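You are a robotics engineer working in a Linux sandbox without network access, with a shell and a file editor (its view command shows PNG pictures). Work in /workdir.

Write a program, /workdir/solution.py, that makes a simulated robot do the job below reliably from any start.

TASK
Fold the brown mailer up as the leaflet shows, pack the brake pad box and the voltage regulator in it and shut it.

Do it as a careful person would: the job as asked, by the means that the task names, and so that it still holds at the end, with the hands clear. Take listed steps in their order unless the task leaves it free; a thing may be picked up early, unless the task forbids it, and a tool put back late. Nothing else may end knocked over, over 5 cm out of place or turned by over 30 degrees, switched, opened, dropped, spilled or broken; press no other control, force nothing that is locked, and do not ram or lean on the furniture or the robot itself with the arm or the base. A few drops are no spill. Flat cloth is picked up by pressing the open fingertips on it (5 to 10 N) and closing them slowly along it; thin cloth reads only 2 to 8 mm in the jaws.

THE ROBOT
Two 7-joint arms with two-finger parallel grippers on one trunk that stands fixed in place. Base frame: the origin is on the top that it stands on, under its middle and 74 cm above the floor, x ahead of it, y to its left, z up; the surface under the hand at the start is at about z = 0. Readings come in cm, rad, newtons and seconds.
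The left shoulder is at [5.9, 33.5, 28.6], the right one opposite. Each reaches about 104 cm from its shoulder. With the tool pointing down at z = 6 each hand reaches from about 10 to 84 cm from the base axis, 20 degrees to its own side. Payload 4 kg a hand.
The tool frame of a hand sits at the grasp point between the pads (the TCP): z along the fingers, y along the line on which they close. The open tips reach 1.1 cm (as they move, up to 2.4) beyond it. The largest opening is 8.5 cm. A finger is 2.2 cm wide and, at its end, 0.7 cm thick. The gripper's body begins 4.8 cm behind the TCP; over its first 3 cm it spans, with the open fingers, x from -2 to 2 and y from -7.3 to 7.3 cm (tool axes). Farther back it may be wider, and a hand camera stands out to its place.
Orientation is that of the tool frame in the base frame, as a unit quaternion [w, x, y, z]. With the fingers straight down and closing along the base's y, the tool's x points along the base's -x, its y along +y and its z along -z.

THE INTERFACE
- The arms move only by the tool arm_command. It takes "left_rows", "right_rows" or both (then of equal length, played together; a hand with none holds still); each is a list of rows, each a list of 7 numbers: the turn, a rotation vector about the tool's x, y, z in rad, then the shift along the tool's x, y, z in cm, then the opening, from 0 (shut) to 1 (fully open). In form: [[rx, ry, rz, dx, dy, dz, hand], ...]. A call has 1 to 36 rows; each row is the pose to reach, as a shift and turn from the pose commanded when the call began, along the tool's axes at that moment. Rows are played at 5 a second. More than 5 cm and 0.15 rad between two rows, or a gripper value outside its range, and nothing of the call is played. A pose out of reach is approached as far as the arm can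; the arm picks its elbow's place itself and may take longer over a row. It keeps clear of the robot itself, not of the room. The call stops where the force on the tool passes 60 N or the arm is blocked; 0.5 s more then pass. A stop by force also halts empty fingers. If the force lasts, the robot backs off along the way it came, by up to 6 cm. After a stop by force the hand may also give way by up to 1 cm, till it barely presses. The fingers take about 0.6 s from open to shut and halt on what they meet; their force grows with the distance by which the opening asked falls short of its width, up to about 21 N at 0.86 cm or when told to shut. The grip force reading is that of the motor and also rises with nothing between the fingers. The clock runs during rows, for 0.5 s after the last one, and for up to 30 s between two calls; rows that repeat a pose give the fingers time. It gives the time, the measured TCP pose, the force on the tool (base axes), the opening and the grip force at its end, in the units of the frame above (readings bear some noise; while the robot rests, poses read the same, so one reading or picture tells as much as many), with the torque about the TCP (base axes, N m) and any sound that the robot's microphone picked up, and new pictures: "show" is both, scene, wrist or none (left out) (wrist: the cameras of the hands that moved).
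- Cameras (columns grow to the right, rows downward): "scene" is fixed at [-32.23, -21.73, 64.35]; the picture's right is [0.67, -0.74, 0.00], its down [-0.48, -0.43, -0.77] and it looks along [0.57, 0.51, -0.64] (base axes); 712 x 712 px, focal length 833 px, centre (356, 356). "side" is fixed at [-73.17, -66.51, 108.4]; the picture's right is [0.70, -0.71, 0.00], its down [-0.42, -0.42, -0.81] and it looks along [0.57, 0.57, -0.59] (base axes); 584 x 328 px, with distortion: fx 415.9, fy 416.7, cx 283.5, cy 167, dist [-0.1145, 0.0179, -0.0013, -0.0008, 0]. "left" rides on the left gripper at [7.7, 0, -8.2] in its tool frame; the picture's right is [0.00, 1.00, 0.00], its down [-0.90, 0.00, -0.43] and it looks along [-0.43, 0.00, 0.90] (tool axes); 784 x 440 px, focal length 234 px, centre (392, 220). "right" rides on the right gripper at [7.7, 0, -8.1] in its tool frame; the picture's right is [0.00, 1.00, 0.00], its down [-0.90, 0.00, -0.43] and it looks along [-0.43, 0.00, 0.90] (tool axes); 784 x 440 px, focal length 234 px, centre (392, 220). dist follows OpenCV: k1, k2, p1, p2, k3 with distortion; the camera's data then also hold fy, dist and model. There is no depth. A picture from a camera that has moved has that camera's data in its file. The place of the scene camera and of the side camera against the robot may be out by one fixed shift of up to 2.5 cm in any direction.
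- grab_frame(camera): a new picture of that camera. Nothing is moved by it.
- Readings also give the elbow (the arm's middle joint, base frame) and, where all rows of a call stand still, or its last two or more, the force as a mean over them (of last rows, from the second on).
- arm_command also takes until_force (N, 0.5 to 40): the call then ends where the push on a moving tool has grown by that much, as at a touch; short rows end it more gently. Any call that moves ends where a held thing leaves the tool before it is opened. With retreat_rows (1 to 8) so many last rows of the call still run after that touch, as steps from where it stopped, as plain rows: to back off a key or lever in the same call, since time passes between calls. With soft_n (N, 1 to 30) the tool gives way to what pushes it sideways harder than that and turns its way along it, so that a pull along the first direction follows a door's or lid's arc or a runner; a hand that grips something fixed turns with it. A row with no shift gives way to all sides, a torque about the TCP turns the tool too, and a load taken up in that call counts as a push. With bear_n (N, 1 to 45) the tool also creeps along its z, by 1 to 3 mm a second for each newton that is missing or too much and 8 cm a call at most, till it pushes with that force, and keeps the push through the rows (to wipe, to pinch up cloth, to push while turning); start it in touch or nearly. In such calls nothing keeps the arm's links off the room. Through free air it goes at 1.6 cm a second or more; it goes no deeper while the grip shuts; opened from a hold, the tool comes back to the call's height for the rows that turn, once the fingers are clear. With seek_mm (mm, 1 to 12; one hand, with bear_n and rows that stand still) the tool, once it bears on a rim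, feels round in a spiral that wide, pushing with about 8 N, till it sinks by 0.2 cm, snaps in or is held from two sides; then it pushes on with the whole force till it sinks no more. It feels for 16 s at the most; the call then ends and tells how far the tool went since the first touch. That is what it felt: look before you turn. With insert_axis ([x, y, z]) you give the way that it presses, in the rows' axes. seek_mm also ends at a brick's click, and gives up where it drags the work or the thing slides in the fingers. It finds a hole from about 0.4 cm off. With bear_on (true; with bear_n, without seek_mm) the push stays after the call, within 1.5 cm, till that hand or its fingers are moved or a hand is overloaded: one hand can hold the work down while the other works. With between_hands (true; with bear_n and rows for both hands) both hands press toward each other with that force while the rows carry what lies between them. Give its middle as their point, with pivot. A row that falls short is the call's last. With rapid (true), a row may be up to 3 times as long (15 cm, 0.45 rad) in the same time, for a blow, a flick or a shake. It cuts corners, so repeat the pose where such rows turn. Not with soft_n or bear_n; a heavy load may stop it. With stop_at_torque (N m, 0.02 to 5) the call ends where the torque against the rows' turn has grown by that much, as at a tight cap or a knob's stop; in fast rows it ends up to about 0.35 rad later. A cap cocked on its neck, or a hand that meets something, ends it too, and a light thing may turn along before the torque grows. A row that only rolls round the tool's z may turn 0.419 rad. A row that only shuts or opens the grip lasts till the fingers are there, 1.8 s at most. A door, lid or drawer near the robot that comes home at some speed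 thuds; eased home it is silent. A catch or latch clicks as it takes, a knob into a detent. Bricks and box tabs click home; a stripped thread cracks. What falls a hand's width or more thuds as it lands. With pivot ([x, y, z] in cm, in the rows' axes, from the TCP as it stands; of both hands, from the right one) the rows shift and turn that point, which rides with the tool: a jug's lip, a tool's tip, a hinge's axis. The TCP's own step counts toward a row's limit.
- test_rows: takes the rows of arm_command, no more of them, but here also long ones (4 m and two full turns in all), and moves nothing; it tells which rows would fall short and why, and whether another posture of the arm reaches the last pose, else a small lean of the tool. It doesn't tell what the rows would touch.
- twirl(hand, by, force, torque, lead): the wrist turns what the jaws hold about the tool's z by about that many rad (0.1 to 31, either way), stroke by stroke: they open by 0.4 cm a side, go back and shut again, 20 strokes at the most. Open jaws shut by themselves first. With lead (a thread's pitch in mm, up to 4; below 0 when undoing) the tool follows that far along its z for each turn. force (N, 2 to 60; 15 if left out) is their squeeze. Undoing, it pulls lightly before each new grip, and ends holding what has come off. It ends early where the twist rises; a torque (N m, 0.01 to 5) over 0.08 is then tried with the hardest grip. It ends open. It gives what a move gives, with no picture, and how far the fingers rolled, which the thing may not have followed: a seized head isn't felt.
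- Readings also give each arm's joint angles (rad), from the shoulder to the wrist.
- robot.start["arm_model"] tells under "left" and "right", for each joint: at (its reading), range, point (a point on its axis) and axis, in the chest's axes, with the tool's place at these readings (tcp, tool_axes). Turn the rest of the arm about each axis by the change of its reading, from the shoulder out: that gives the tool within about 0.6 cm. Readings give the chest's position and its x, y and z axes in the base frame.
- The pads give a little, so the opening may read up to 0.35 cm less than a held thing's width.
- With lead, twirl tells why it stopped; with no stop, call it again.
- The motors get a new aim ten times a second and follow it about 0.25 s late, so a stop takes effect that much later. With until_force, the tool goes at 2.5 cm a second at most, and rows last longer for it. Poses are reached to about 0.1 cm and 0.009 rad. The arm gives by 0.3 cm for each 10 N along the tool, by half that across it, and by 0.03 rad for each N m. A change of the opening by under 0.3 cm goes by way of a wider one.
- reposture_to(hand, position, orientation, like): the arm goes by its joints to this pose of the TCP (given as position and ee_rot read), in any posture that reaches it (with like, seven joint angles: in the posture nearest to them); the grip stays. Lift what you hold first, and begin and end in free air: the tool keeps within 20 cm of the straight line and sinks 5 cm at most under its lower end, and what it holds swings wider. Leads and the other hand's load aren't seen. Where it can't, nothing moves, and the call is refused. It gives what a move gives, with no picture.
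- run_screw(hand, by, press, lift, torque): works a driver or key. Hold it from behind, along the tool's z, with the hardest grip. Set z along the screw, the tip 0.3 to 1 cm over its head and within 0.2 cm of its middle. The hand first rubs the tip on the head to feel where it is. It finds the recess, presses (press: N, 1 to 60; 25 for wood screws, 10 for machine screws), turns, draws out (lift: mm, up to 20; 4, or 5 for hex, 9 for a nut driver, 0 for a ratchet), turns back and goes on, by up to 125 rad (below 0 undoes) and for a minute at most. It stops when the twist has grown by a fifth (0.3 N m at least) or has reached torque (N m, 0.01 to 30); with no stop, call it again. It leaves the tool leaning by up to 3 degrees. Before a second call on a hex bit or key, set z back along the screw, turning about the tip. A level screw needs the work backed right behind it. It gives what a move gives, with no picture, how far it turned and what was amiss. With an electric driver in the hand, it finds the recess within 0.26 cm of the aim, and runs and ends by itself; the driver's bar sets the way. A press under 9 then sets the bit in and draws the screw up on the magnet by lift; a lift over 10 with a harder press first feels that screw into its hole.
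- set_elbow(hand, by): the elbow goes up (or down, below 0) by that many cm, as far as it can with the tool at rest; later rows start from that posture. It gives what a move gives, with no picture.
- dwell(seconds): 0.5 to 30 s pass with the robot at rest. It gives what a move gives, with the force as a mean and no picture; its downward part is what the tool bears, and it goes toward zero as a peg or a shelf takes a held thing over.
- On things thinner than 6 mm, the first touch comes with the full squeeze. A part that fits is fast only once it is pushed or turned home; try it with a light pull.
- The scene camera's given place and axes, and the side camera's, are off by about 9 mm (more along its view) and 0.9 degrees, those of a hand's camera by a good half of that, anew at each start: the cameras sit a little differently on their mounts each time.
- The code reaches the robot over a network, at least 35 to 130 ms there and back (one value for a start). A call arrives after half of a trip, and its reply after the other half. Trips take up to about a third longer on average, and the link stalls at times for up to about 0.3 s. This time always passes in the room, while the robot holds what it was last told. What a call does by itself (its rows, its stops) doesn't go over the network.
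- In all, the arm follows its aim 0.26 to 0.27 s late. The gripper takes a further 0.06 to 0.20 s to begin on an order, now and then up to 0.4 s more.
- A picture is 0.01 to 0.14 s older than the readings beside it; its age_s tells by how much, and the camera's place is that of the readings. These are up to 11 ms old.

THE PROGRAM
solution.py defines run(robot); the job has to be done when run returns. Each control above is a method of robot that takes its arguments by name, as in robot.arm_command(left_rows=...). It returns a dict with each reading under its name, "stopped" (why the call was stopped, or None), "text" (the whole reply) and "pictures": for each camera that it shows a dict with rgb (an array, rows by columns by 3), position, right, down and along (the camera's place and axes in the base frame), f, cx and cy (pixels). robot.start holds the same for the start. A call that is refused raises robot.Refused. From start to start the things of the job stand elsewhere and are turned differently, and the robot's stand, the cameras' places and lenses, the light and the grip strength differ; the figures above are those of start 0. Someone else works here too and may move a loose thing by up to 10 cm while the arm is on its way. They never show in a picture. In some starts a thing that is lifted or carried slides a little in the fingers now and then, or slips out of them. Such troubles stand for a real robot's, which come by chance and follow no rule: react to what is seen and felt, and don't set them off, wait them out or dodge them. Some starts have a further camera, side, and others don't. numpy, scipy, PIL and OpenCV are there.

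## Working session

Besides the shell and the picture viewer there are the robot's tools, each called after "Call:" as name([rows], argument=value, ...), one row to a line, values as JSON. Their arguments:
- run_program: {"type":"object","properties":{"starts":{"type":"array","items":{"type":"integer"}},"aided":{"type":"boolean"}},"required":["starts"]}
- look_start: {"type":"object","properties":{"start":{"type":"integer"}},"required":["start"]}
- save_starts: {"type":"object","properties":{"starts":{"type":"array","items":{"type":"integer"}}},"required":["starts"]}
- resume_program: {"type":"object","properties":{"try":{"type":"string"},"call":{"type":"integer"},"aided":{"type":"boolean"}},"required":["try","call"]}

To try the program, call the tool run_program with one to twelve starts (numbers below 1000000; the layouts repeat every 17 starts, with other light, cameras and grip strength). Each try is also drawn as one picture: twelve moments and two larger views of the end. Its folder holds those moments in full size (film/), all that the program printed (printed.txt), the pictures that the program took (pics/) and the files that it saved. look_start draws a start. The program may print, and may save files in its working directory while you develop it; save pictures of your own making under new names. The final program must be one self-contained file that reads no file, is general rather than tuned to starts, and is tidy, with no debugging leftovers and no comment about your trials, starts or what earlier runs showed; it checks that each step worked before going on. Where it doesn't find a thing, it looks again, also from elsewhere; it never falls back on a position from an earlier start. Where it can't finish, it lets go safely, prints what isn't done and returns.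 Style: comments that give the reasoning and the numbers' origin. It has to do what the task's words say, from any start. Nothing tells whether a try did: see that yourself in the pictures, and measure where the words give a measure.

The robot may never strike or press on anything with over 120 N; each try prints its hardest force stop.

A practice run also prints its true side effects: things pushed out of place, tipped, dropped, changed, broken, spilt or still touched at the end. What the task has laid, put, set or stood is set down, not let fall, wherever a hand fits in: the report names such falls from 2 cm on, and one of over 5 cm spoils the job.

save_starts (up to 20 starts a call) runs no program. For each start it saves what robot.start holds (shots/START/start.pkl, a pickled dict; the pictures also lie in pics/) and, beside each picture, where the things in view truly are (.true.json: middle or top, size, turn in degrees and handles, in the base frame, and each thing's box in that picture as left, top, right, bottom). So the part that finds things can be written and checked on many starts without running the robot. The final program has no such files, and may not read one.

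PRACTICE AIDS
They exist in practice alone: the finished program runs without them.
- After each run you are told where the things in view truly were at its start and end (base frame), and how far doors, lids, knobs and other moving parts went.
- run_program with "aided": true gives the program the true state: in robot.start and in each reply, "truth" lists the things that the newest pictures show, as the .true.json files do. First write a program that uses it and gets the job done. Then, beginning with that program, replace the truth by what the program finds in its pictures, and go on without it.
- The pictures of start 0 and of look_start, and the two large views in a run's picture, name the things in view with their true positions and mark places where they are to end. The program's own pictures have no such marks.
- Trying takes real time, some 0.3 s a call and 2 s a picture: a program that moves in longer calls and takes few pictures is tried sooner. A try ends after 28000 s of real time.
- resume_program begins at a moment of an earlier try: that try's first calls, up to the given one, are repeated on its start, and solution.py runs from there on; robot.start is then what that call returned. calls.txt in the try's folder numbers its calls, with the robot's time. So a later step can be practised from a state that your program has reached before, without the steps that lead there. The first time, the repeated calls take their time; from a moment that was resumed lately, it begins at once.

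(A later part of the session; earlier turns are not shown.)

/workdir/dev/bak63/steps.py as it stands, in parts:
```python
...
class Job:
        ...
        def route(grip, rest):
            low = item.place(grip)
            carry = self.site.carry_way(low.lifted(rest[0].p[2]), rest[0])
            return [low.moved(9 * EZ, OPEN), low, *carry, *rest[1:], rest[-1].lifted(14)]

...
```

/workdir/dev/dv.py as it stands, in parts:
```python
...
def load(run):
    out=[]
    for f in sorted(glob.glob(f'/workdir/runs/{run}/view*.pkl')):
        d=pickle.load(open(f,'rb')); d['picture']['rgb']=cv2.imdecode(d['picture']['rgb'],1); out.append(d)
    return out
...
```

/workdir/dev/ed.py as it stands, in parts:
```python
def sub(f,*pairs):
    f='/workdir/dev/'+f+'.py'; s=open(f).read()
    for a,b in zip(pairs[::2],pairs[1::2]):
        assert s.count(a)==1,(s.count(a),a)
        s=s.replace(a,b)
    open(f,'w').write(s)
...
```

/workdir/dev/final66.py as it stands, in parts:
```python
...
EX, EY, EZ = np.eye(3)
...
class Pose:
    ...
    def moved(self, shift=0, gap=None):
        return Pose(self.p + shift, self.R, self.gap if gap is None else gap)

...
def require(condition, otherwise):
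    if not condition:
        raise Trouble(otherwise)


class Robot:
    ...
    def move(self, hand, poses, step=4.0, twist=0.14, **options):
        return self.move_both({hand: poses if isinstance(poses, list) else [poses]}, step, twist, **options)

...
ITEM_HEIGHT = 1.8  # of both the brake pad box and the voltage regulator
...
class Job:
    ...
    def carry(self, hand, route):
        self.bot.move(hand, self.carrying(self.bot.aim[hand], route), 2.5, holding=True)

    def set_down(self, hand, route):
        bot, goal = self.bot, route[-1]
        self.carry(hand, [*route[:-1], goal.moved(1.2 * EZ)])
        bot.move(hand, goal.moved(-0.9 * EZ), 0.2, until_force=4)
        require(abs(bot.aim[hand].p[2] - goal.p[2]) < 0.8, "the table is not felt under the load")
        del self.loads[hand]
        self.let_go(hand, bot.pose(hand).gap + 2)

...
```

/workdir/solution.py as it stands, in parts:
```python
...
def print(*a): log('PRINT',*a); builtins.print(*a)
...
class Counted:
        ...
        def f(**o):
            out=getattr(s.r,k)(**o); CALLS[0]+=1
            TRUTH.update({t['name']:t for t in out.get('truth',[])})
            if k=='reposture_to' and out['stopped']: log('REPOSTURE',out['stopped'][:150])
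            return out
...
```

```bash
cd /workdir/dev; awk '/^STEP.*set the brake/{p=1} p' ../runs/067_start204/log.txt | cut -c1-200; sed -n 38,54p ../runs/067_start204/calls.txt; echo; grep -h -A1 "^ *[0-9]* carry" ../runs/06[345]*/log.txt | grep "set_down" | sed 's/|.*//' | awk '{$1="";print}' | grep -o "[LR] \[.*" | sort | cut -c1-70 | awk '{print $1,$4,$7,$8}' | sort | uniq -c | sort -k2,2 -k4,4 | awk '{printf "%s;",$0}' | tr -s ' '; echo; grep -h -B3 -A3 "table is not felt" ../runs/055_start19/log.txt ../runs/062_start87/log.txt | cut -c1-200
```

```text
STEP 24 set the brake pad box aside 62.8 154
  26 travel:406 R [31.9 4.5 11.7] w8.50   | 
  27 ITEM 31.9 4.4 189 ERR [-0.03 -0.02] 1.0
  28 pick:1361 R [31.9 4.4 9.8] w6.60   | 
  29 pick:1362 R [31.8 4.4 4.8] w6.60   | 
  30 BELOW True 0.39 [ 0.12 -0.02] true [-0.03 -0.02]
  31 pick:1366 R [31.9 4.4 2.8] w6.60   | 
  32 pick:1370 R [31.9 4.4 2.8] w4.80   | 
  33 carry:1393 R [34.2 -21.6 4 ] w4.80   |  brake [ 34.1 -21.6   2.1] 0.0
  34 set_down:1398 R [34.2 -21.6 2.9] err[-0.08 -0.05 0.99] w4.80 touch  |  brake [ 34.2 -21.6   1. ] 0.0
  35 let_go:1527 R [34.3 -21.6 5.8] w6.84   | 
  36 park:365 R [33 -10 32] w6.84   | 
STEP 36 set the voltage regulator aside 127.8 243
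  37 park:365 R [33 -10 32] w8.50   | 
  39 travel:406 R [30 -35.1 34 ] w8.50   | 
  41 travel:406 L [26.2 45.8 11.9] w8.50   | 
  42 ITEM 25.9 46.9 346 ERR [ 0.55 -0.04] 1.0
  43 pick:1361 L [26.2 46.7 9.9] w6.24   | 
  44 pick:1362 L [26.4 46.8 4.9] w6.24   | 
  45 BELOW True 0.51 [ 0.42 -0.15] true [ 0.55 -0.04]
  46 pick:1366 L [26.4 46.7 2.9] w6.24   | 
  47 pick:1370 L [26.4 46.7 2.9] w4.43   | 
  48 carry:1393 L [34.8 -11.5 4 ] w4.43   |  volta [ 34.8 -11.5   1.8] 0.0
  49 set_down:1398 L [34.8 -11.5 3.1] err[0.01 -0.04 1.18] w4.43 touch  |  volta [ 34.9 -11.5   0.9] 0.0
  50 let_go:1527 L [35.6 -11.4 6 ] w6.47   | 
  51 park:365 L [34.1 48 32 ] w6.47   | 
  52 park:365 R [33 -10 31.8] w8.50   | 
STEP 52 fold up the back wall 189.4 333
PRINT Not done: fold up the back wall; fold up the front wall; fold in the right front ear; fold in the right back ear; fold in the left front ear; fold in the left back ear; roll over the left side w
END 52 333 F=nan B=-0 L=-0 T=-0 lFe=-0 rFe=-0 lBe=0 rBe=0 lO=-0 lT=-0 lI=-0 rO=-0 rT=-0 rI=-0 lW=0 rW=0 x=8 y=16 yaw=15
38 148.2 s reposture_to
39 150.4 s arm_command
40 155.8 s reposture_to
41 157.8 s arm_command
42 157.9 s grab_frame
43 160.4 s arm_command
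44 163.6 s arm_command
45 163.7 s grab_frame
46 168.9 s arm_command
47 171.3 s arm_command
48 177.6 s arm_command
49 179.7 s arm_command
50 181.8 s arm_command
51 187.0 s arm_command
52 189.4 s arm_command

 1 L 3 -0.02 1.01]; 1 L 3 -0.13 1.05]; 1 L 2.6] 0.72] w4.37; 1 L 2.7] 0.83] w4.41; 1 L 2.7] 0.84] w4.40; 1 L 2.7] 0.85] w4.40; 1 L 2.8] 0.86] w4.38; 1 L 2.8] 0.86] w4.39; 1 L 2.8] 0.88] w4.39; 1 L 2.8] 0.88] w4.40; 1 L 2.8] 0.89] w4.40; 1 L 2.8] 0.89] w4.41; 2 L 2.8] 0.9 ]; 1 L 2.8] 0.91] w4.39; 1 L 2.6] 0.92] w4.43; 1 L 2.8] 0.92] w4.39; 1 L 2.8] 0.92] w4.44; 2 L 2.8] 0.92] w4.40; 1 L 2.8] 0.93] w4.45; 1 L 2.9] 0.93] w4.41; 2 L 2.8] 0.93] w4.42; 3 L 2.8] 0.93] w4.41; 1 L 2.6] 0.94] w4.37; 1 L 2.8] 0.95] w4.39; 1 L 2.9] 0.95] w4.80; 1 L 2.8] 0.96] w4.41; 1 L 2.8] 0.97] w4.43; 1 L 2.9] 0.97] w4.43; 1 L 2.9] 0.99] w4.41; 1 L 2.9] 1 ]; 1 L 2.9] 1.04] w4.40; 1 L 3.1] 1.14] w4.40; 1 L 4.2] 2.28] w0.03; 1 R 3 0.01 1.08]; 1 R 2.7] 0.81] w4.81; 1 R 2.7] 0.82] w4.84; 1 R 2.7] 0.85] w4.80; 1 R 2.8] 0.87] w4.80; 1 R 2.8] 0.88] w4.41; 1 R 2.8] 0.88] w4.77; 1 R 2.8] 0.88] w4.81; 1 R 2.8] 0.88] w4.85; 2 R 2.8] 0.88] w4.79; 1 R 2.8] 0.89] w4.82; 2 R 2.8] 0.89] w4.79; 2 R 2.8] 0.9 ]; 1 R 2.8] 0.91] w4.80; 1 R 2.8] 0.91] w4.82; 1 R 2.8] 0.92] w4.79; 1 R 2.8] 0.92] w4.81; 1 R 2.8] 0.92] w4.83; 1 R 2.8] 0.93] w4.78; 1 R 2.8] 0.93] w4.82; 2 R 2.8] 0.93] w4.81; 1 R 2.8] 0.94] w4.80; 1 R 2.8] 0.95] w4.79; 1 R 2.8] 0.95] w4.81; 1 R 2.8] 0.95] w4.82; 2 R 2.8] 0.95] w4.80; 1 R 2.8] 0.96] w4.37; 1 R 2.8] 0.96] w4.79; 1 R 2.8] 0.96] w4.82; 1 R 2.9] 0.97] w4.81; 1 R 2.9] 0.99] w4.80; 1 R 2.9] 0.99] w4.81; 1 R 3.4] 1.46] w4.82;
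  34 pick:1230 L [30.3 28.2 2.9] w4.84   | 
  35 set_down:1254 L [28.7 3.2 4.1] w4.84   |  brake [28.3  3.5  2.1] 151.0
  36 set_down:1255 L [28.7 3.2 4 ] err[-0.06 -0.05 2.06] w4.79 touch  | 
PRINT Trying to set the brake pad box aside: the table is not felt under the load
  37 set_down:1254 L [30.3 28.2 4.1] w4.79   |  brake [30.3 28.7  2.1] 97.0
  38 set_down:1255 L [30.3 28.2 3.1] err[0.02 0.09 1.13] w4.79 touch  |  brake [30.3 28.7  1.1] 97.0
  39 let_go:1373 L [30.4 27.5 6 ] w6.85   | 
--
  59 pick:1230 R [30.2 29 2.8] w4.80   | 
  60 set_down:1254 R [28.3 3.5 4.1] w4.80   |  brake [28.6  3.3  2.2] 150.0
  61 set_down:1255 R [28.3 3.5 4.1] err[-0.03 0 2.17] w4.80 touch  | 
PRINT Trying to set the brake pad box aside: the table is not felt under the load
  62 set_down:1254 R [30.1 29.1 4.2] err[0 0.07 0.21] w4.80   |  brake [30.2 28.7  2.3] 96.0
  63 set_down:1255 R [30.1 29 2.8] err[-0 -0.01 0.94] w4.80 touch  |  brake [30.2 28.6  0.9] 96.0
  64 let_go:1373 R [30.2 28.9 5.8] w6.86   | 
--
  46 pick:1326 R [35.2 35.5 2.6] w4.79   | 
  47 set_down:1350 R [50.3 10.7 4.8] err[0.37 0.16 0.96] F[4 2 14] w4.79   | box 12.4 53.0 4 brake [51.  10.7  3.3] 0.0 maile [51.9 41.1 13.3] -80.0
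  48 set_down:1351 R [50.1 10.5 2.4] err[0.22 0.02 0.66] F[2 0 7] w4.79   |  brake [51.  10.5  1.3] 0.0
PRINT Trying to set the brake pad box aside: the table is not felt under the load
  49 set_down:1350 R [35.1 35.5 4 ] w4.79   | box 7.3 53.8 16 brake [35.  36.4  2.9] 100.0 maile [44.4 53.7 13.3] -110.0
  50 set_down:1351 R [35.2 35.5 3.6] err[0 0.01 1.9 ] w4.79 touch  | 
  51 let_go:1477 R [35.9 31 8.8] w6.30   |  brake [35.  36.5  1.2] 99.0
```

```bash
cd /workdir/dev; cat > /tmp/e.py <<'E'
from ed import *
sub('steps','''        bot, goal = self.bot, route[-1]
        self.carry(hand, [*route[:-1], goal.moved(1.2 * EZ)])
        bot.move(hand, goal.moved(-0.9 * EZ), 0.2, until_force=4)
        require(abs(bot.aim[hand].p[2] - goal.p[2]) < 0.8, "the table is not felt under the load")
''','''        """An item may have slid down in the fingers by nearly its height, so it is let go wherever it touches."""
        bot, goal = self.bot, route[-1]
        self.carry(hand, [*route[:-1], goal.moved(ITEM_HEIGHT * EZ)])
        bot.move(hand, goal.moved(-0.9 * EZ), 0.2, until_force=4)
        require(bot.aim[hand].p[2] > goal.p[2] - 0.8, "the table is not felt under the load")
''')
E
PYTHONPATH=. python3 /tmp/e.py; grep -n "^ITEM_HEIGHT" *.py | grep -v final; cat core.py sight.py paths.py places.py steps.py > ../solution.py; cp ../solution.py final68.py; diff final66.py final68.py; awk 'length>120{print FNR}' ../solution.py; cd ..; python3 -c "import solution"; python3 - <<'E'
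from PIL import Image
import glob,json
im=Image.new('RGB',(4*392,3*300))
runs=sorted(glob.glob('/workdir/runs/066_*'))[1:]
for k,r in enumerate(runs):
    fs=[f for f in sorted(glob.glob(r+'/pics/*_left.png')) if abs(json.load(open(f[:-3]+'json'))['position'][2]-28.2)<1]
    a=Image.open(fs[-1]).crop((230,190,554,438)).resize((392,300),Image.LANCZOS); im.paste(a,(392*(k%4),300*(k//4)))
fs=[f for f in sorted(glob.glob('/workdir/runs/066_start209/pics/*_right.png')) if (lambda p:p[2]>20 and p[2]<25 and 18<p[1]<28)(json.load(open(f[:-3]+'json'))['position'])]
print(fs[-3:]); im.paste(Image.open(fs[-1]).crop((196,120,588,420)),(392*3,600))
im.save('/tmp/ends.png')
E
```

```text
sight.py:79:ITEM_HEIGHT = 1.8  # of both the brake pad box and the voltage regulator
1395a1396
>         """An item may have slid down in the fingers by nearly its height, so it is let go wherever it touches."""
1397c1398
<         self.carry(hand, [*route[:-1], goal.moved(1.2 * EZ)])
---
>         self.carry(hand, [*route[:-1], goal.moved(ITEM_HEIGHT * EZ)])
1399c1400
<         require(abs(bot.aim[hand].p[2] - goal.p[2]) < 0.8, "the table is not felt under the load")
---
>         require(bot.aim[hand].p[2] > goal.p[2] - 0.8, "the table is not felt under the load")
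['/workdir/runs/066_start209/pics/454_right.png', '/workdir/runs/066_start209/pics/455_right.png', '/workdir/runs/066_start209/pics/460_right.png']
```

View /tmp/ends.png

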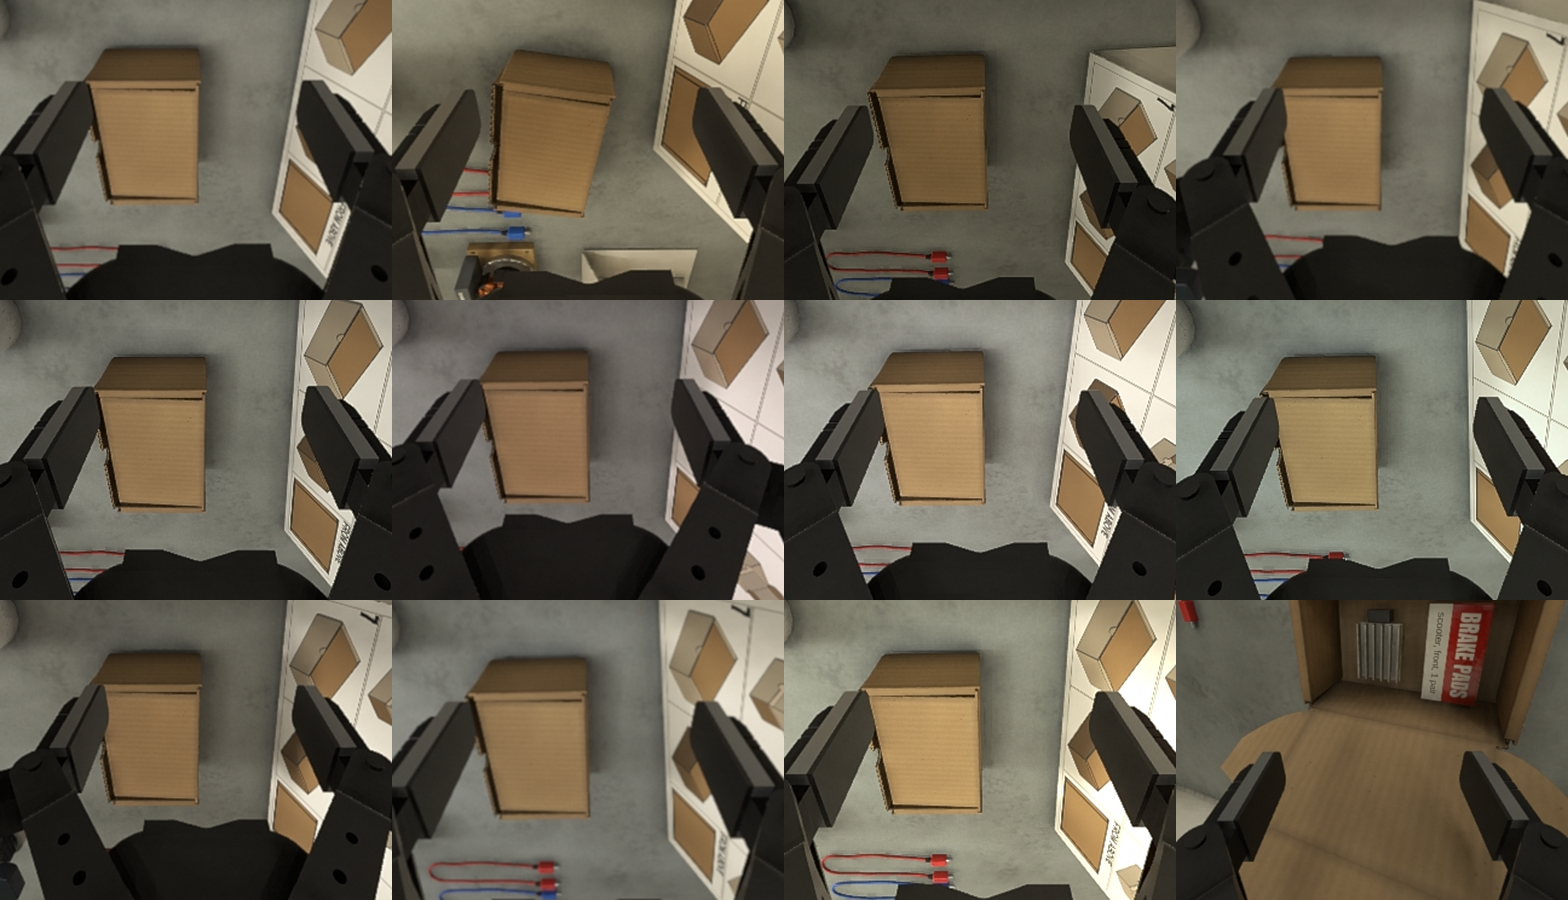

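Call:
run_program(starts=[340,342,343,344,345,347,351,352,353,354,355,356], aided=false)

```text
start 340: the program ran to its end; ended at 1275 s after 486 calls; force stops 0; side effects: none; picture: runs/068_start340/film.png
truly, at the start (base frame, cm): brown mailer middle [7.5, 16.0, 0.2], turned -75.0 degrees; brake pad box middle [31.9, 4.4, 0.9], turned 8.0 degrees; brown mailer inside top [7.9, 16.1, 0.3], turned -75.0 degrees; voltage regulator middle [26.4, 46.7, 0.9], turned -15.0 degrees; mailer leaflet middle [49.9, 19.5, 13.3], turned -88.0 degrees; brown mailer right lid wing middle [26.0, 10.5, 0.2], turned to 0.0 degrees (shut 90.0, open 0.0); red plug middle [23.2, -6.4, 0.7], turned -90.0 degrees; brown mailer right back ear middle [18.1, 7.7, 0.2], turned to 0.0 degrees (shut 90.0, open 0.0); red plug middle [23.2, -11.6, 0.7], turned -90.0 degrees; brown mailer tuck flap middle [30.9, 22.2, 0.2], turned to -0.0 degrees (shut 90.0, open 0.0); brown mailer lid middle [23.4, 20.2, 0.2], turned to -0.0 degrees (shut 90.0, open 0.0); blue plug middle [23.2, -14.9, 0.7], turned -90.0 degrees; brown mailer right inner wall middle [12.3, -2.2, 0.2], turned to -0.0 degrees (shut 90.0, open 0.0); brown mailer right wall top middle [11.5, 1.0, 0.2], turned to -0.0 degrees (shut 90.0, open 0.0); brown mailer back wall middle [15.6, 18.1, 0.2], turned to -0.0 degrees (shut 90.0, open 0.0); blue plug middle [23.2, -20.1, 0.7], turned -90.0 degrees
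truly, at the end (base frame, cm): brown mailer middle [24.7, 19.2, 0.2], turned -90.0 degrees; brake pad box middle [25.1, 22.8, 1.2], turned 1.0 degrees; brown mailer inside top [25.1, 19.2, 0.3], turned -90.0 degrees; voltage regulator middle [25.9, 15.6, 1.2], turned 1.0 degrees; red plug middle [23.2, -11.6, 0.7], turned -90.0 degrees; red plug middle [23.2, -6.4, 0.7], turned -89.0 degrees; blue plug middle [23.2, -14.9, 0.7], turned -90.0 degrees; brown mailer right wall top middle [24.7, 10.7, 6.4], turned to 93.6 degrees (shut 90.0, open 0.0); brown mailer left wall top middle [24.6, 27.7, 6.4], turned to 94.0 degrees (shut 90.0, open 0.0); blue plug middle [23.2, -20.1, 0.7], turned -90.0 degrees; brown mailer left back ear middle [27.4, 27.8, 3.1], turned to 89.5 degrees (shut 90.0, open 0.0); brown mailer right back ear middle [27.5, 10.7, 3.1], turned to 89.5 degrees (shut 90.0, open 0.0); brown mailer right outer wall middle [24.7, 10.4, 3.3], turned to 89.6 degrees (shut 90.0, open 0.0); brown mailer left outer wall middle [24.6, 28.1, 3.3], turned to 89.6 degrees (shut 90.0, open 0.0); brown mailer right inner wall middle [24.7, 11.1, 3.3], turned to 85.8 degrees (shut 90.0, open 0.0); brown mailer right lid wing middle [24.8, 12.0, 4.0], turned to 101.2 degrees (shut 90.0, open 0.0)
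truly, parts that move: brown mailer right lid wing turns from 90 (shut) to 0 (open) degrees: 0 at the start, -0.3 to 172 on the way, 101.2 at the end; brown mailer right back ear turns from 90 (shut) to 0 (open) degrees: 0 at the start, -60.5 to 172 on the way, 89.5 at the end; brown mailer tuck flap turns from 90 (shut) to 0 (open) degrees: -0 at the start, -28.6 to 108.7 on the way, 88 at the end; brown mailer lid turns from 90 (shut) to 0 (open) degrees: -0 at the start, -46.5 to 91.5 on the way, 91.4 at the end; brown mailer right inner wall turns from 90 (shut) to 0 (open) degrees: -0 at the start, -0 to 102.1 on the way, 85.8 at the end; brown mailer right wall top turns from 90 (shut) to 0 (open) degrees: -0 at the start, -0 to 94.9 on the way, 93.6 at the end; brown mailer back wall turns from 90 (shut) to 0 (open) degrees: -0 at the start, -0.1 to 158.7 on the way, 91.2 at the end; brown mailer left lid wing turns from 90 (shut) to 0 (open) degrees: 0 at the start, 0 to 172 on the way, 101.1 at the end
The mailer is folded, packed and shut.

start 342: the program ran to its end; ended at 1468 s after 600 calls; force stops 0; side effects: none; picture: runs/068_start342/film.png
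truly, at the start (base frame, cm): brown mailer middle [16.2, 53.8, 0.2], turned -85.0 degrees; brake pad box middle [30.5, 28.6, 0.9], turned 98.0 degrees; brown mailer inside top [16.6, 53.8, 0.3], turned -85.0 degrees; voltage regulator middle [29.0, 73.3, 0.9], turned 155.0 degrees; wiring chart middle [42.4, -22.0, 13.3], turned -90.0 degrees; blue plug middle [23.2, 4.9, 0.7], turned -90.0 degrees; blue plug middle [23.2, 10.1, 0.7], turned -90.0 degrees; brown mailer left front ear middle [7.2, 63.8, 0.2], turned to -0.0 degrees (shut 90.0, open 0.0); red plug middle [23.2, 13.4, 0.7], turned -90.0 degrees; brown mailer left wall top middle [14.9, 69.2, 0.2], turned to -0.0 degrees (shut 90.0, open 0.0); brown mailer left outer wall middle [15.2, 65.7, 0.2], turned to -0.0 degrees (shut 90.0, open 0.0); brown mailer left inner wall middle [14.6, 72.6, 0.2], turned to -0.0 degrees (shut 90.0, open 0.0); red plug middle [23.2, 18.6, 0.7], turned -90.0 degrees; brown mailer front wall middle [8.0, 53.1, 0.2], turned to 0.0 degrees (shut 90.0, open 0.0); brown mailer left back ear middle [23.4, 65.2, 0.2], turned to 0.0 degrees (shut 90.0, open 0.0); blue lead middle [11.5, 7.5, 0.3]
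truly, at the end (base frame, cm): brown mailer middle [30.1, 26.6, 0.2], turned -99.0 degrees; brake pad box middle [31.1, 29.7, 1.2], turned 172.0 degrees; brown mailer inside top [30.5, 26.5, 0.3], turned -99.0 degrees; voltage regulator middle [29.9, 22.9, 1.2], turned 171.0 degrees; brown mailer right wall top middle [28.8, 18.1, 6.5], turned to 89.1 degrees (shut 90.0, open 0.0); brown mailer right lid wing middle [29.1, 19.1, 3.9], turned to 94.9 degrees (shut 90.0, open 0.0); brown mailer right back ear middle [31.6, 17.7, 3.1], turned to 89.5 degrees (shut 90.0, open 0.0); brown mailer right outer wall middle [28.7, 17.8, 3.3], turned to 89.6 degrees (shut 90.0, open 0.0); brown mailer right inner wall middle [28.8, 18.5, 3.4], turned to 90.2 degrees (shut 90.0, open 0.0); brown mailer right front ear middle [25.6, 18.6, 3.4], turned to 89.5 degrees (shut 90.0, open 0.0); brown mailer lid middle [30.1, 26.5, 6.2], turned to 91.4 degrees (shut 90.0, open 0.0); blue plug middle [23.2, 4.9, 0.7], turned -90.0 degrees; blue plug middle [23.2, 10.1, 0.7], turned -90.0 degrees; red plug middle [23.0, 14.0, 0.7], turned -85.0 degrees; brown mailer back wall middle [35.1, 25.8, 3.3], turned to 91.2 degrees (shut 90.0, open 0.0); red plug middle [23.2, 17.6, 0.7], turned -95.0 degrees
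truly, parts that move: brown mailer left front ear turns from 90 (shut) to 0 (open) degrees: -0 at the start, -77.1 to 172 on the way, 89.5 at the end; brown mailer left wall top turns from 90 (shut) to 0 (open) degrees: -0 at the start, -0 to 91.4 on the way, 90 at the end; brown mailer left outer wall turns from 90 (shut) to 0 (open) degrees: -0 at the start, -0 to 90.7 on the way, 89.6 at the end; brown mailer left inner wall turns from 90 (shut) to 0 (open) degrees: -0 at the start, -0 to 109.5 on the way, 89.3 at the end; brown mailer front wall turns from 90 (shut) to 0 (open) degrees: 0 at the start, 0 to 161 on the way, 83.6 at the end; brown mailer left back ear turns from 90 (shut) to 0 (open) degrees: 0 at the start, -42.7 to 172 on the way, 89.5 at the end; brown mailer right lid wing turns from 90 (shut) to 0 (open) degrees: 0 at the start, -0.4 to 172 on the way, 94.9 at the end; brown mailer lid turns from 90 (shut) to 0 (open) degrees: -0 at the start, -37.8 to 91.5 on the way, 91.4 at the end
Trying to shut the lid: the left arm does not reach its pose
The mailer is folded, packed and shut.

start 343: the program ran to its end; ended at 1373 s after 526 calls; force stops 1, the hardest at 62 N; side effects: none; picture: runs/068_start343/film.png
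truly, at the start (base frame, cm): brown mailer middle [14.1, 16.5, 0.2], turned -109.0 degrees; brake pad box middle [20.5, -4.3, 0.9], turned 72.0 degrees; brown mailer inside top [14.5, 16.4, 0.3], turned -109.0 degrees; voltage regulator middle [40.7, 39.0, 0.9], turned 47.0 degrees; mailer leaflet middle [53.5, 8.3, 13.3], turned -87.0 degrees; brown mailer tuck flap middle [37.0, 8.7, 0.2], turned to -0.0 degrees (shut 90.0, open 0.0); brown mailer right lid wing middle [26.4, 1.8, 0.2], turned to 0.0 degrees (shut 90.0, open 0.0); brown mailer lid middle [29.7, 11.2, 0.2], turned to -0.0 degrees (shut 90.0, open 0.0); red plug middle [23.2, -11.4, 0.7], turned -90.0 degrees; brown mailer left lid wing middle [32.9, 20.7, 0.2], turned to 0.0 degrees (shut 90.0, open 0.0); brown mailer right back ear middle [18.3, 3.7, 0.2], turned to 0.0 degrees (shut 90.0, open 0.0); brown mailer back wall middle [22.0, 13.8, 0.2], turned to -0.0 degrees (shut 90.0, open 0.0); red plug middle [23.2, -16.6, 0.7], turned -90.0 degrees; brown mailer left back ear middle [25.3, 24.1, 0.2], turned to 0.0 degrees (shut 90.0, open 0.0); blue plug middle [23.2, -19.9, 0.7], turned -90.0 degrees; brown mailer right outer wall middle [10.2, 5.2, 0.2], turned to -0.0 degrees (shut 90.0, open 0.0)
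truly, at the end (base frame, cm): brown mailer middle [25.6, 19.6, 0.2], turned -89.0 degrees; brake pad box middle [25.3, 23.2, 1.2], turned -179.0 degrees; brown mailer inside top [26.0, 19.6, 0.3], turned -89.0 degrees; voltage regulator middle [26.1, 16.2, 1.2], turned 1.0 degrees; red plug middle [23.2, -11.4, 0.7], turned -90.0 degrees; red plug middle [23.2, -16.6, 0.7], turned -90.0 degrees; brown mailer left wall top middle [25.4, 28.1, 6.4], turned to 94.1 degrees (shut 90.0, open 0.0); brown mailer right wall top middle [25.8, 11.1, 6.4], turned to 93.6 degrees (shut 90.0, open 0.0); blue plug middle [23.2, -19.9, 0.7], turned -90.0 degrees; brown mailer left back ear middle [28.2, 28.2, 3.1], turned to 89.5 degrees (shut 90.0, open 0.0); mailer leaflet middle [53.5, 8.3, 13.3], turned -87.0 degrees; blue plug middle [23.2, -25.1, 0.7], turned -90.0 degrees; brown mailer left outer wall middle [25.4, 28.4, 3.3], turned to 89.6 degrees (shut 90.0, open 0.0); brown mailer right back ear middle [28.6, 11.1, 3.1], turned to 89.5 degrees (shut 90.0, open 0.0); brown mailer right outer wall middle [25.8, 10.7, 3.3], turned to 89.6 degrees (shut 90.0, open 0.0); brown mailer left lid wing middle [25.6, 26.8, 4.0], turned to 101.3 degrees (shut 90.0, open 0.0)
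truly, parts that move: brown mailer tuck flap turns from 90 (shut) to 0 (open) degrees: -0 at the start, -28.2 to 110.2 on the way, 88 at the end; brown mailer right lid wing turns from 90 (shut) to 0 (open) degrees: 0 at the start, -1.4 to 172 on the way, 94.5 at the end; brown mailer lid turns from 90 (shut) to 0 (open) degrees: -0 at the start, -48 to 91.5 on the way, 91.4 at the end; brown mailer left lid wing turns from 90 (shut) to 0 (open) degrees: 0 at the start, 0 to 172 on the way, 101.3 at the end; brown mailer right back ear turns from 90 (shut) to 0 (open) degrees: 0 at the start, -68.2 to 172 on the way, 89.5 at the end; brown mailer back wall turns from 90 (shut) to 0 (open) degrees: -0 at the start, -0.1 to 161.3 on the way, 91.2 at the end; brown mailer left back ear turns from 90 (shut) to 0 (open) degrees: 0 at the start, -68.2 to 172 on the way, 89.5 at the end; brown mailer right outer wall turns from 90 (shut) to 0 (open) degrees: -0 at the start, -0 to 90.7 on the way, 89.6 at the end
Trying to fold in the right back ear: stopped in row 19 (right hand): the force on the tool passed its limit at 62 N (the readings are from after the stop); the commanded pose is now the measured one
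The mailer is folded, packed and shut.

start 344: the program ran to its end; ended at 1359 s after 520 calls; force stops 0; side effects: none; picture: runs/068_start344/film.png
truly, at the start (base frame, cm): brown mailer middle [9.7, 16.7, 0.2], turned -92.0 degrees; brake pad box middle [33.2, -3.6, 0.9], turned -15.0 degrees; brown mailer inside top [10.1, 16.7, 0.3], turned -92.0 degrees; voltage regulator middle [19.3, 44.9, 0.9], turned 132.0 degrees; mailer leaflet middle [51.4, 15.0, 13.3], turned -85.0 degrees; brown mailer right lid wing middle [25.8, 6.2, 0.2], turned to 0.0 degrees (shut 90.0, open 0.0); brown mailer tuck flap middle [33.9, 16.0, 0.2], turned to -0.0 degrees (shut 90.0, open 0.0); red plug middle [23.2, -6.4, 0.7], turned -90.0 degrees; brown mailer lid middle [26.1, 16.2, 0.2], turned to -0.0 degrees (shut 90.0, open 0.0); red plug middle [23.2, -11.6, 0.7], turned -90.0 degrees; brown mailer right back ear middle [17.5, 5.7, 0.2], turned to 0.0 degrees (shut 90.0, open 0.0); blue plug middle [23.2, -14.9, 0.7], turned -90.0 degrees; brown mailer back wall middle [18.0, 16.4, 0.2], turned to -0.0 degrees (shut 90.0, open 0.0); blue plug middle [23.2, -20.1, 0.7], turned -90.0 degrees; brown mailer left lid wing middle [26.4, 26.2, 0.2], turned to 0.0 degrees (shut 90.0, open 0.0); work lamp middle [-16.1, 116.4, 28.3], turned -77.0 degrees
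truly, at the end (base frame, cm): brown mailer middle [25.2, 19.1, 0.2], turned -88.0 degrees; brake pad box middle [25.6, 22.7, 1.2], turned 2.0 degrees; brown mailer inside top [25.6, 19.1, 0.3], turned -88.0 degrees; voltage regulator middle [25.8, 15.5, 1.2], turned 3.0 degrees; red plug middle [23.2, -11.6, 0.7], turned -90.0 degrees; red plug middle [23.2, -6.4, 0.7], turned -90.0 degrees; blue plug middle [23.2, -14.9, 0.7], turned -90.0 degrees; brown mailer right wall top middle [25.4, 10.6, 6.4], turned to 93.3 degrees (shut 90.0, open 0.0); brown mailer left wall top middle [24.9, 27.6, 6.4], turned to 93.8 degrees (shut 90.0, open 0.0); blue plug middle [23.2, -20.1, 0.7], turned -90.0 degrees; brown mailer left back ear middle [27.7, 27.7, 3.1], turned to 89.5 degrees (shut 90.0, open 0.0); brown mailer right back ear middle [28.3, 10.7, 3.1], turned to 89.5 degrees (shut 90.0, open 0.0); brown mailer right outer wall middle [25.5, 10.2, 3.3], turned to 89.6 degrees (shut 90.0, open 0.0); brown mailer left outer wall middle [24.9, 27.9, 3.3], turned to 89.6 degrees (shut 90.0, open 0.0); brown mailer left lid wing middle [25.1, 26.6, 3.9], turned to 94.0 degrees (shut 90.0, open 0.0); brown mailer right inner wall middle [25.4, 11.0, 3.3], turned to 86.0 degrees (shut 90.0, open 0.0)
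truly, parts that move: brown mailer right lid wing turns from 90 (shut) to 0 (open) degrees: 0 at the start, -0.2 to 172 on the way, 101.4 at the end; brown mailer tuck flap turns from 90 (shut) to 0 (open) degrees: -0 at the start, -29.6 to 108.1 on the way, 88 at the end; brown mailer lid turns from 90 (shut) to 0 (open) degrees: -0 at the start, -46.1 to 91.5 on the way, 91.4 at the end; brown mailer right back ear turns from 90 (shut) to 0 (open) degrees: 0 at the start, -63.3 to 172 on the way, 89.5 at the end; brown mailer back wall turns from 90 (shut) to 0 (open) degrees: -0 at the start, -0.1 to 159.4 on the way, 91.2 at the end; brown mailer left lid wing turns from 90 (shut) to 0 (open) degrees: 0 at the start, 0 to 172 on the way, 94 at the end; brown mailer left back ear turns from 90 (shut) to 0 (open) degrees: 0 at the start, -63.3 to 172 on the way, 89.5 at the end; brown mailer right inner wall turns from 90 (shut) to 0 (open) degrees: -0 at the start, -0 to 109.6 on the way, 86 at the end
The mailer is folded, packed and shut.

start 345: the program ran to its end; ended at 1241 s after 476 calls; force stops 0; side effects: none; picture: runs/068_start345/film.png
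truly, at the start (base frame, cm): brown mailer middle [5.5, 18.0, 0.2], turned -87.0 degrees; brake pad box middle [22.5, -6.2, 0.9], turned 5.0 degrees; brown mailer inside top [5.9, 18.0, 0.3], turned -87.0 degrees; voltage regulator middle [23.1, 37.2, 0.9], turned -102.0 degrees; mailer leaflet middle [51.0, 17.9, 13.3], turned -86.0 degrees; brown mailer right lid wing middle [22.4, 8.8, 0.2], turned to 0.0 degrees (shut 90.0, open 0.0); brown mailer tuck flap middle [29.7, 19.1, 0.2], turned to -0.0 degrees (shut 90.0, open 0.0); red plug middle [23.2, -11.4, 0.7], turned -90.0 degrees; brown mailer lid middle [22.0, 18.8, 0.2], turned to -0.0 degrees (shut 90.0, open 0.0); brown mailer right back ear middle [14.2, 7.6, 0.2], turned to 0.0 degrees (shut 90.0, open 0.0); red plug middle [23.2, -16.6, 0.7], turned -90.0 degrees; brown mailer back wall middle [13.9, 18.4, 0.2], turned to -0.0 degrees (shut 90.0, open 0.0); blue plug middle [23.2, -19.9, 0.7], turned -90.0 degrees; brown mailer left lid wing middle [21.5, 28.7, 0.2], turned to 0.0 degrees (shut 90.0, open 0.0); brown mailer right wall top middle [6.3, 2.5, 0.2], turned to -0.0 degrees (shut 90.0, open 0.0); brown mailer right outer wall middle [6.1, 6.0, 0.2], turned to -0.0 degrees (shut 90.0, open 0.0)
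truly, at the end (base frame, cm): brown mailer middle [25.2, 19.3, 0.2], turned -89.0 degrees; brake pad box middle [25.6, 22.8, 1.2], turned 2.0 degrees; brown mailer inside top [25.6, 19.3, 0.3], turned -89.0 degrees; voltage regulator middle [25.3, 15.7, 1.2], turned -179.0 degrees; red plug middle [23.2, -11.4, 0.7], turned -90.0 degrees; brown mailer left wall top middle [25.1, 27.9, 6.4], turned to 92.8 degrees (shut 90.0, open 0.0); red plug middle [23.2, -16.6, 0.7], turned -90.0 degrees; brown mailer right wall top middle [25.4, 10.8, 6.4], turned to 92.3 degrees (shut 90.0, open 0.0); blue plug middle [23.2, -19.9, 0.7], turned -90.0 degrees; brown mailer left back ear middle [27.9, 27.9, 3.1], turned to 89.5 degrees (shut 90.0, open 0.0); brown mailer left outer wall middle [25.1, 28.2, 3.3], turned to 89.6 degrees (shut 90.0, open 0.0); brown mailer right back ear middle [28.2, 10.9, 3.1], turned to 89.5 degrees (shut 90.0, open 0.0); brown mailer right outer wall middle [25.4, 10.5, 3.3], turned to 89.6 degrees (shut 90.0, open 0.0); brown mailer left lid wing middle [25.3, 26.9, 3.9], turned to 93.7 degrees (shut 90.0, open 0.0); brown mailer left inner wall middle [25.1, 27.5, 3.4], turned to 86.5 degrees (shut 90.0, open 0.0); brown mailer right inner wall middle [25.4, 11.2, 3.4], turned to 87.0 degrees (shut 90.0, open 0.0)
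truly, parts that move: brown mailer right lid wing turns from 90 (shut) to 0 (open) degrees: 0 at the start, -0.1 to 172 on the way, 101.3 at the end; brown mailer tuck flap turns from 90 (shut) to 0 (open) degrees: -0 at the start, -28.4 to 114.4 on the way, 88 at the end; brown mailer lid turns from 90 (shut) to 0 (open) degrees: -0 at the start, -46.7 to 91.5 on the way, 91.4 at the end; brown mailer right back ear turns from 90 (shut) to 0 (open) degrees: 0 at the start, -69.4 to 172 on the way, 89.5 at the end; brown mailer back wall turns from 90 (shut) to 0 (open) degrees: -0 at the start, -0.1 to 161.2 on the way, 91.2 at the end; brown mailer left lid wing turns from 90 (shut) to 0 (open) degrees: 0 at the start, 0 to 172 on the way, 93.7 at the end; brown mailer right wall top turns from 90 (shut) to 0 (open) degrees: -0 at the start, -0 to 94.1 on the way, 92.3 at the end; brown mailer right outer wall turns from 90 (shut) to 0 (open) degrees: -0 at the start, -0 to 90.7 on the way, 89.6 at the end
The mailer is folded, packed and shut.

start 347: the program ran to its end; ended at 1307 s after 499 calls; force stops 0; side effects: none; picture: runs/068_start347/film.png
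truly, at the start (base frame, cm): brown mailer middle [9.0, 14.6, 0.2], turned -91.0 degrees; brake pad box middle [27.0, -3.2, 0.9], turned -22.0 degrees; brown mailer inside top [9.4, 14.6, 0.3], turned -91.0 degrees; voltage regulator middle [26.6, 44.3, 0.9], turned 151.0 degrees; brown mailer right lid wing middle [25.3, 4.3, 0.2], turned to 0.0 degrees (shut 90.0, open 0.0); brown mailer tuck flap middle [33.2, 14.2, 0.2], turned to -0.0 degrees (shut 90.0, open 0.0); mailer leaflet middle [50.0, 21.8, 13.3], turned -89.0 degrees; red plug middle [23.2, -11.4, 0.7], turned -90.0 degrees; brown mailer lid middle [25.5, 14.3, 0.2], turned to -0.0 degrees (shut 90.0, open 0.0); brown mailer right back ear middle [17.0, 3.7, 0.2], turned to 0.0 degrees (shut 90.0, open 0.0); red plug middle [23.2, -16.6, 0.7], turned -90.0 degrees; blue plug middle [23.2, -19.9, 0.7], turned -90.0 degrees; brown mailer back wall middle [17.3, 14.5, 0.2], turned to -0.0 degrees (shut 90.0, open 0.0); brown mailer left lid wing middle [25.6, 24.3, 0.2], turned to 0.0 degrees (shut 90.0, open 0.0); blue plug middle [23.2, -25.1, 0.7], turned -90.0 degrees; brown mailer right wall top middle [8.7, -0.9, 0.2], turned to -0.0 degrees (shut 90.0, open 0.0)
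truly, at the end (base frame, cm): brown mailer middle [25.5, 18.9, 0.2], turned -89.0 degrees; brake pad box middle [25.9, 22.6, 1.2], turned 1.0 degrees; brown mailer inside top [25.9, 18.9, 0.3], turned -89.0 degrees; voltage regulator middle [25.7, 15.4, 1.2], turned -180.0 degrees; red plug middle [23.2, -11.4, 0.7], turned -90.0 degrees; brown mailer right wall top middle [25.6, 10.4, 6.4], turned to 92.8 degrees (shut 90.0, open 0.0); red plug middle [23.2, -16.6, 0.7], turned -90.0 degrees; brown mailer left wall top middle [25.4, 27.5, 6.4], turned to 93.3 degrees (shut 90.0, open 0.0); blue plug middle [23.2, -19.9, 0.7], turned -90.0 degrees; brown mailer right back ear middle [28.4, 10.5, 3.1], turned to 89.5 degrees (shut 90.0, open 0.0); brown mailer right outer wall middle [25.6, 10.1, 3.3], turned to 89.6 degrees (shut 90.0, open 0.0); brown mailer left back ear middle [28.2, 27.5, 3.1], turned to 89.5 degrees (shut 90.0, open 0.0); brown mailer left outer wall middle [25.4, 27.8, 3.3], turned to 89.6 degrees (shut 90.0, open 0.0); brown mailer right lid wing middle [25.7, 11.4, 3.9], turned to 94.1 degrees (shut 90.0, open 0.0); brown mailer right inner wall middle [25.6, 10.8, 3.4], turned to 86.5 degrees (shut 90.0, open 0.0); blue plug middle [23.2, -25.1, 0.7], turned -90.0 degrees
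truly, parts that move: brown mailer right lid wing turns from 90 (shut) to 0 (open) degrees: 0 at the start, -0.3 to 172 on the way, 94.1 at the end; brown mailer tuck flap turns from 90 (shut) to 0 (open) degrees: -0 at the start, -29.2 to 108 on the way, 88.1 at the end; brown mailer lid turns from 90 (shut) to 0 (open) degrees: -0 at the start, -46.3 to 91.5 on the way, 91.4 at the end; brown mailer right back ear turns from 90 (shut) to 0 (open) degrees: 0 at the start, -62.7 to 172 on the way, 89.5 at the end; brown mailer back wall turns from 90 (shut) to 0 (open) degrees: -0 at the start, -0.1 to 159.6 on the way, 91.2 at the end; brown mailer left lid wing turns from 90 (shut) to 0 (open) degrees: 0 at the start, -0.1 to 172 on the way, 101 at the end; brown mailer right wall top turns from 90 (shut) to 0 (open) degrees: -0 at the start, -0 to 94.4 on the way, 92.8 at the end; brown mailer right inner wall turns from 90 (shut) to 0 (open) degrees: -0 at the start, -0 to 109.6 on the way, 86.5 at the end
The mailer is folded, packed and shut.

start 351: the program ran to its end; ended at 1263 s after 487 calls; force stops 0; side effects: none; picture: runs/068_start351/film.png
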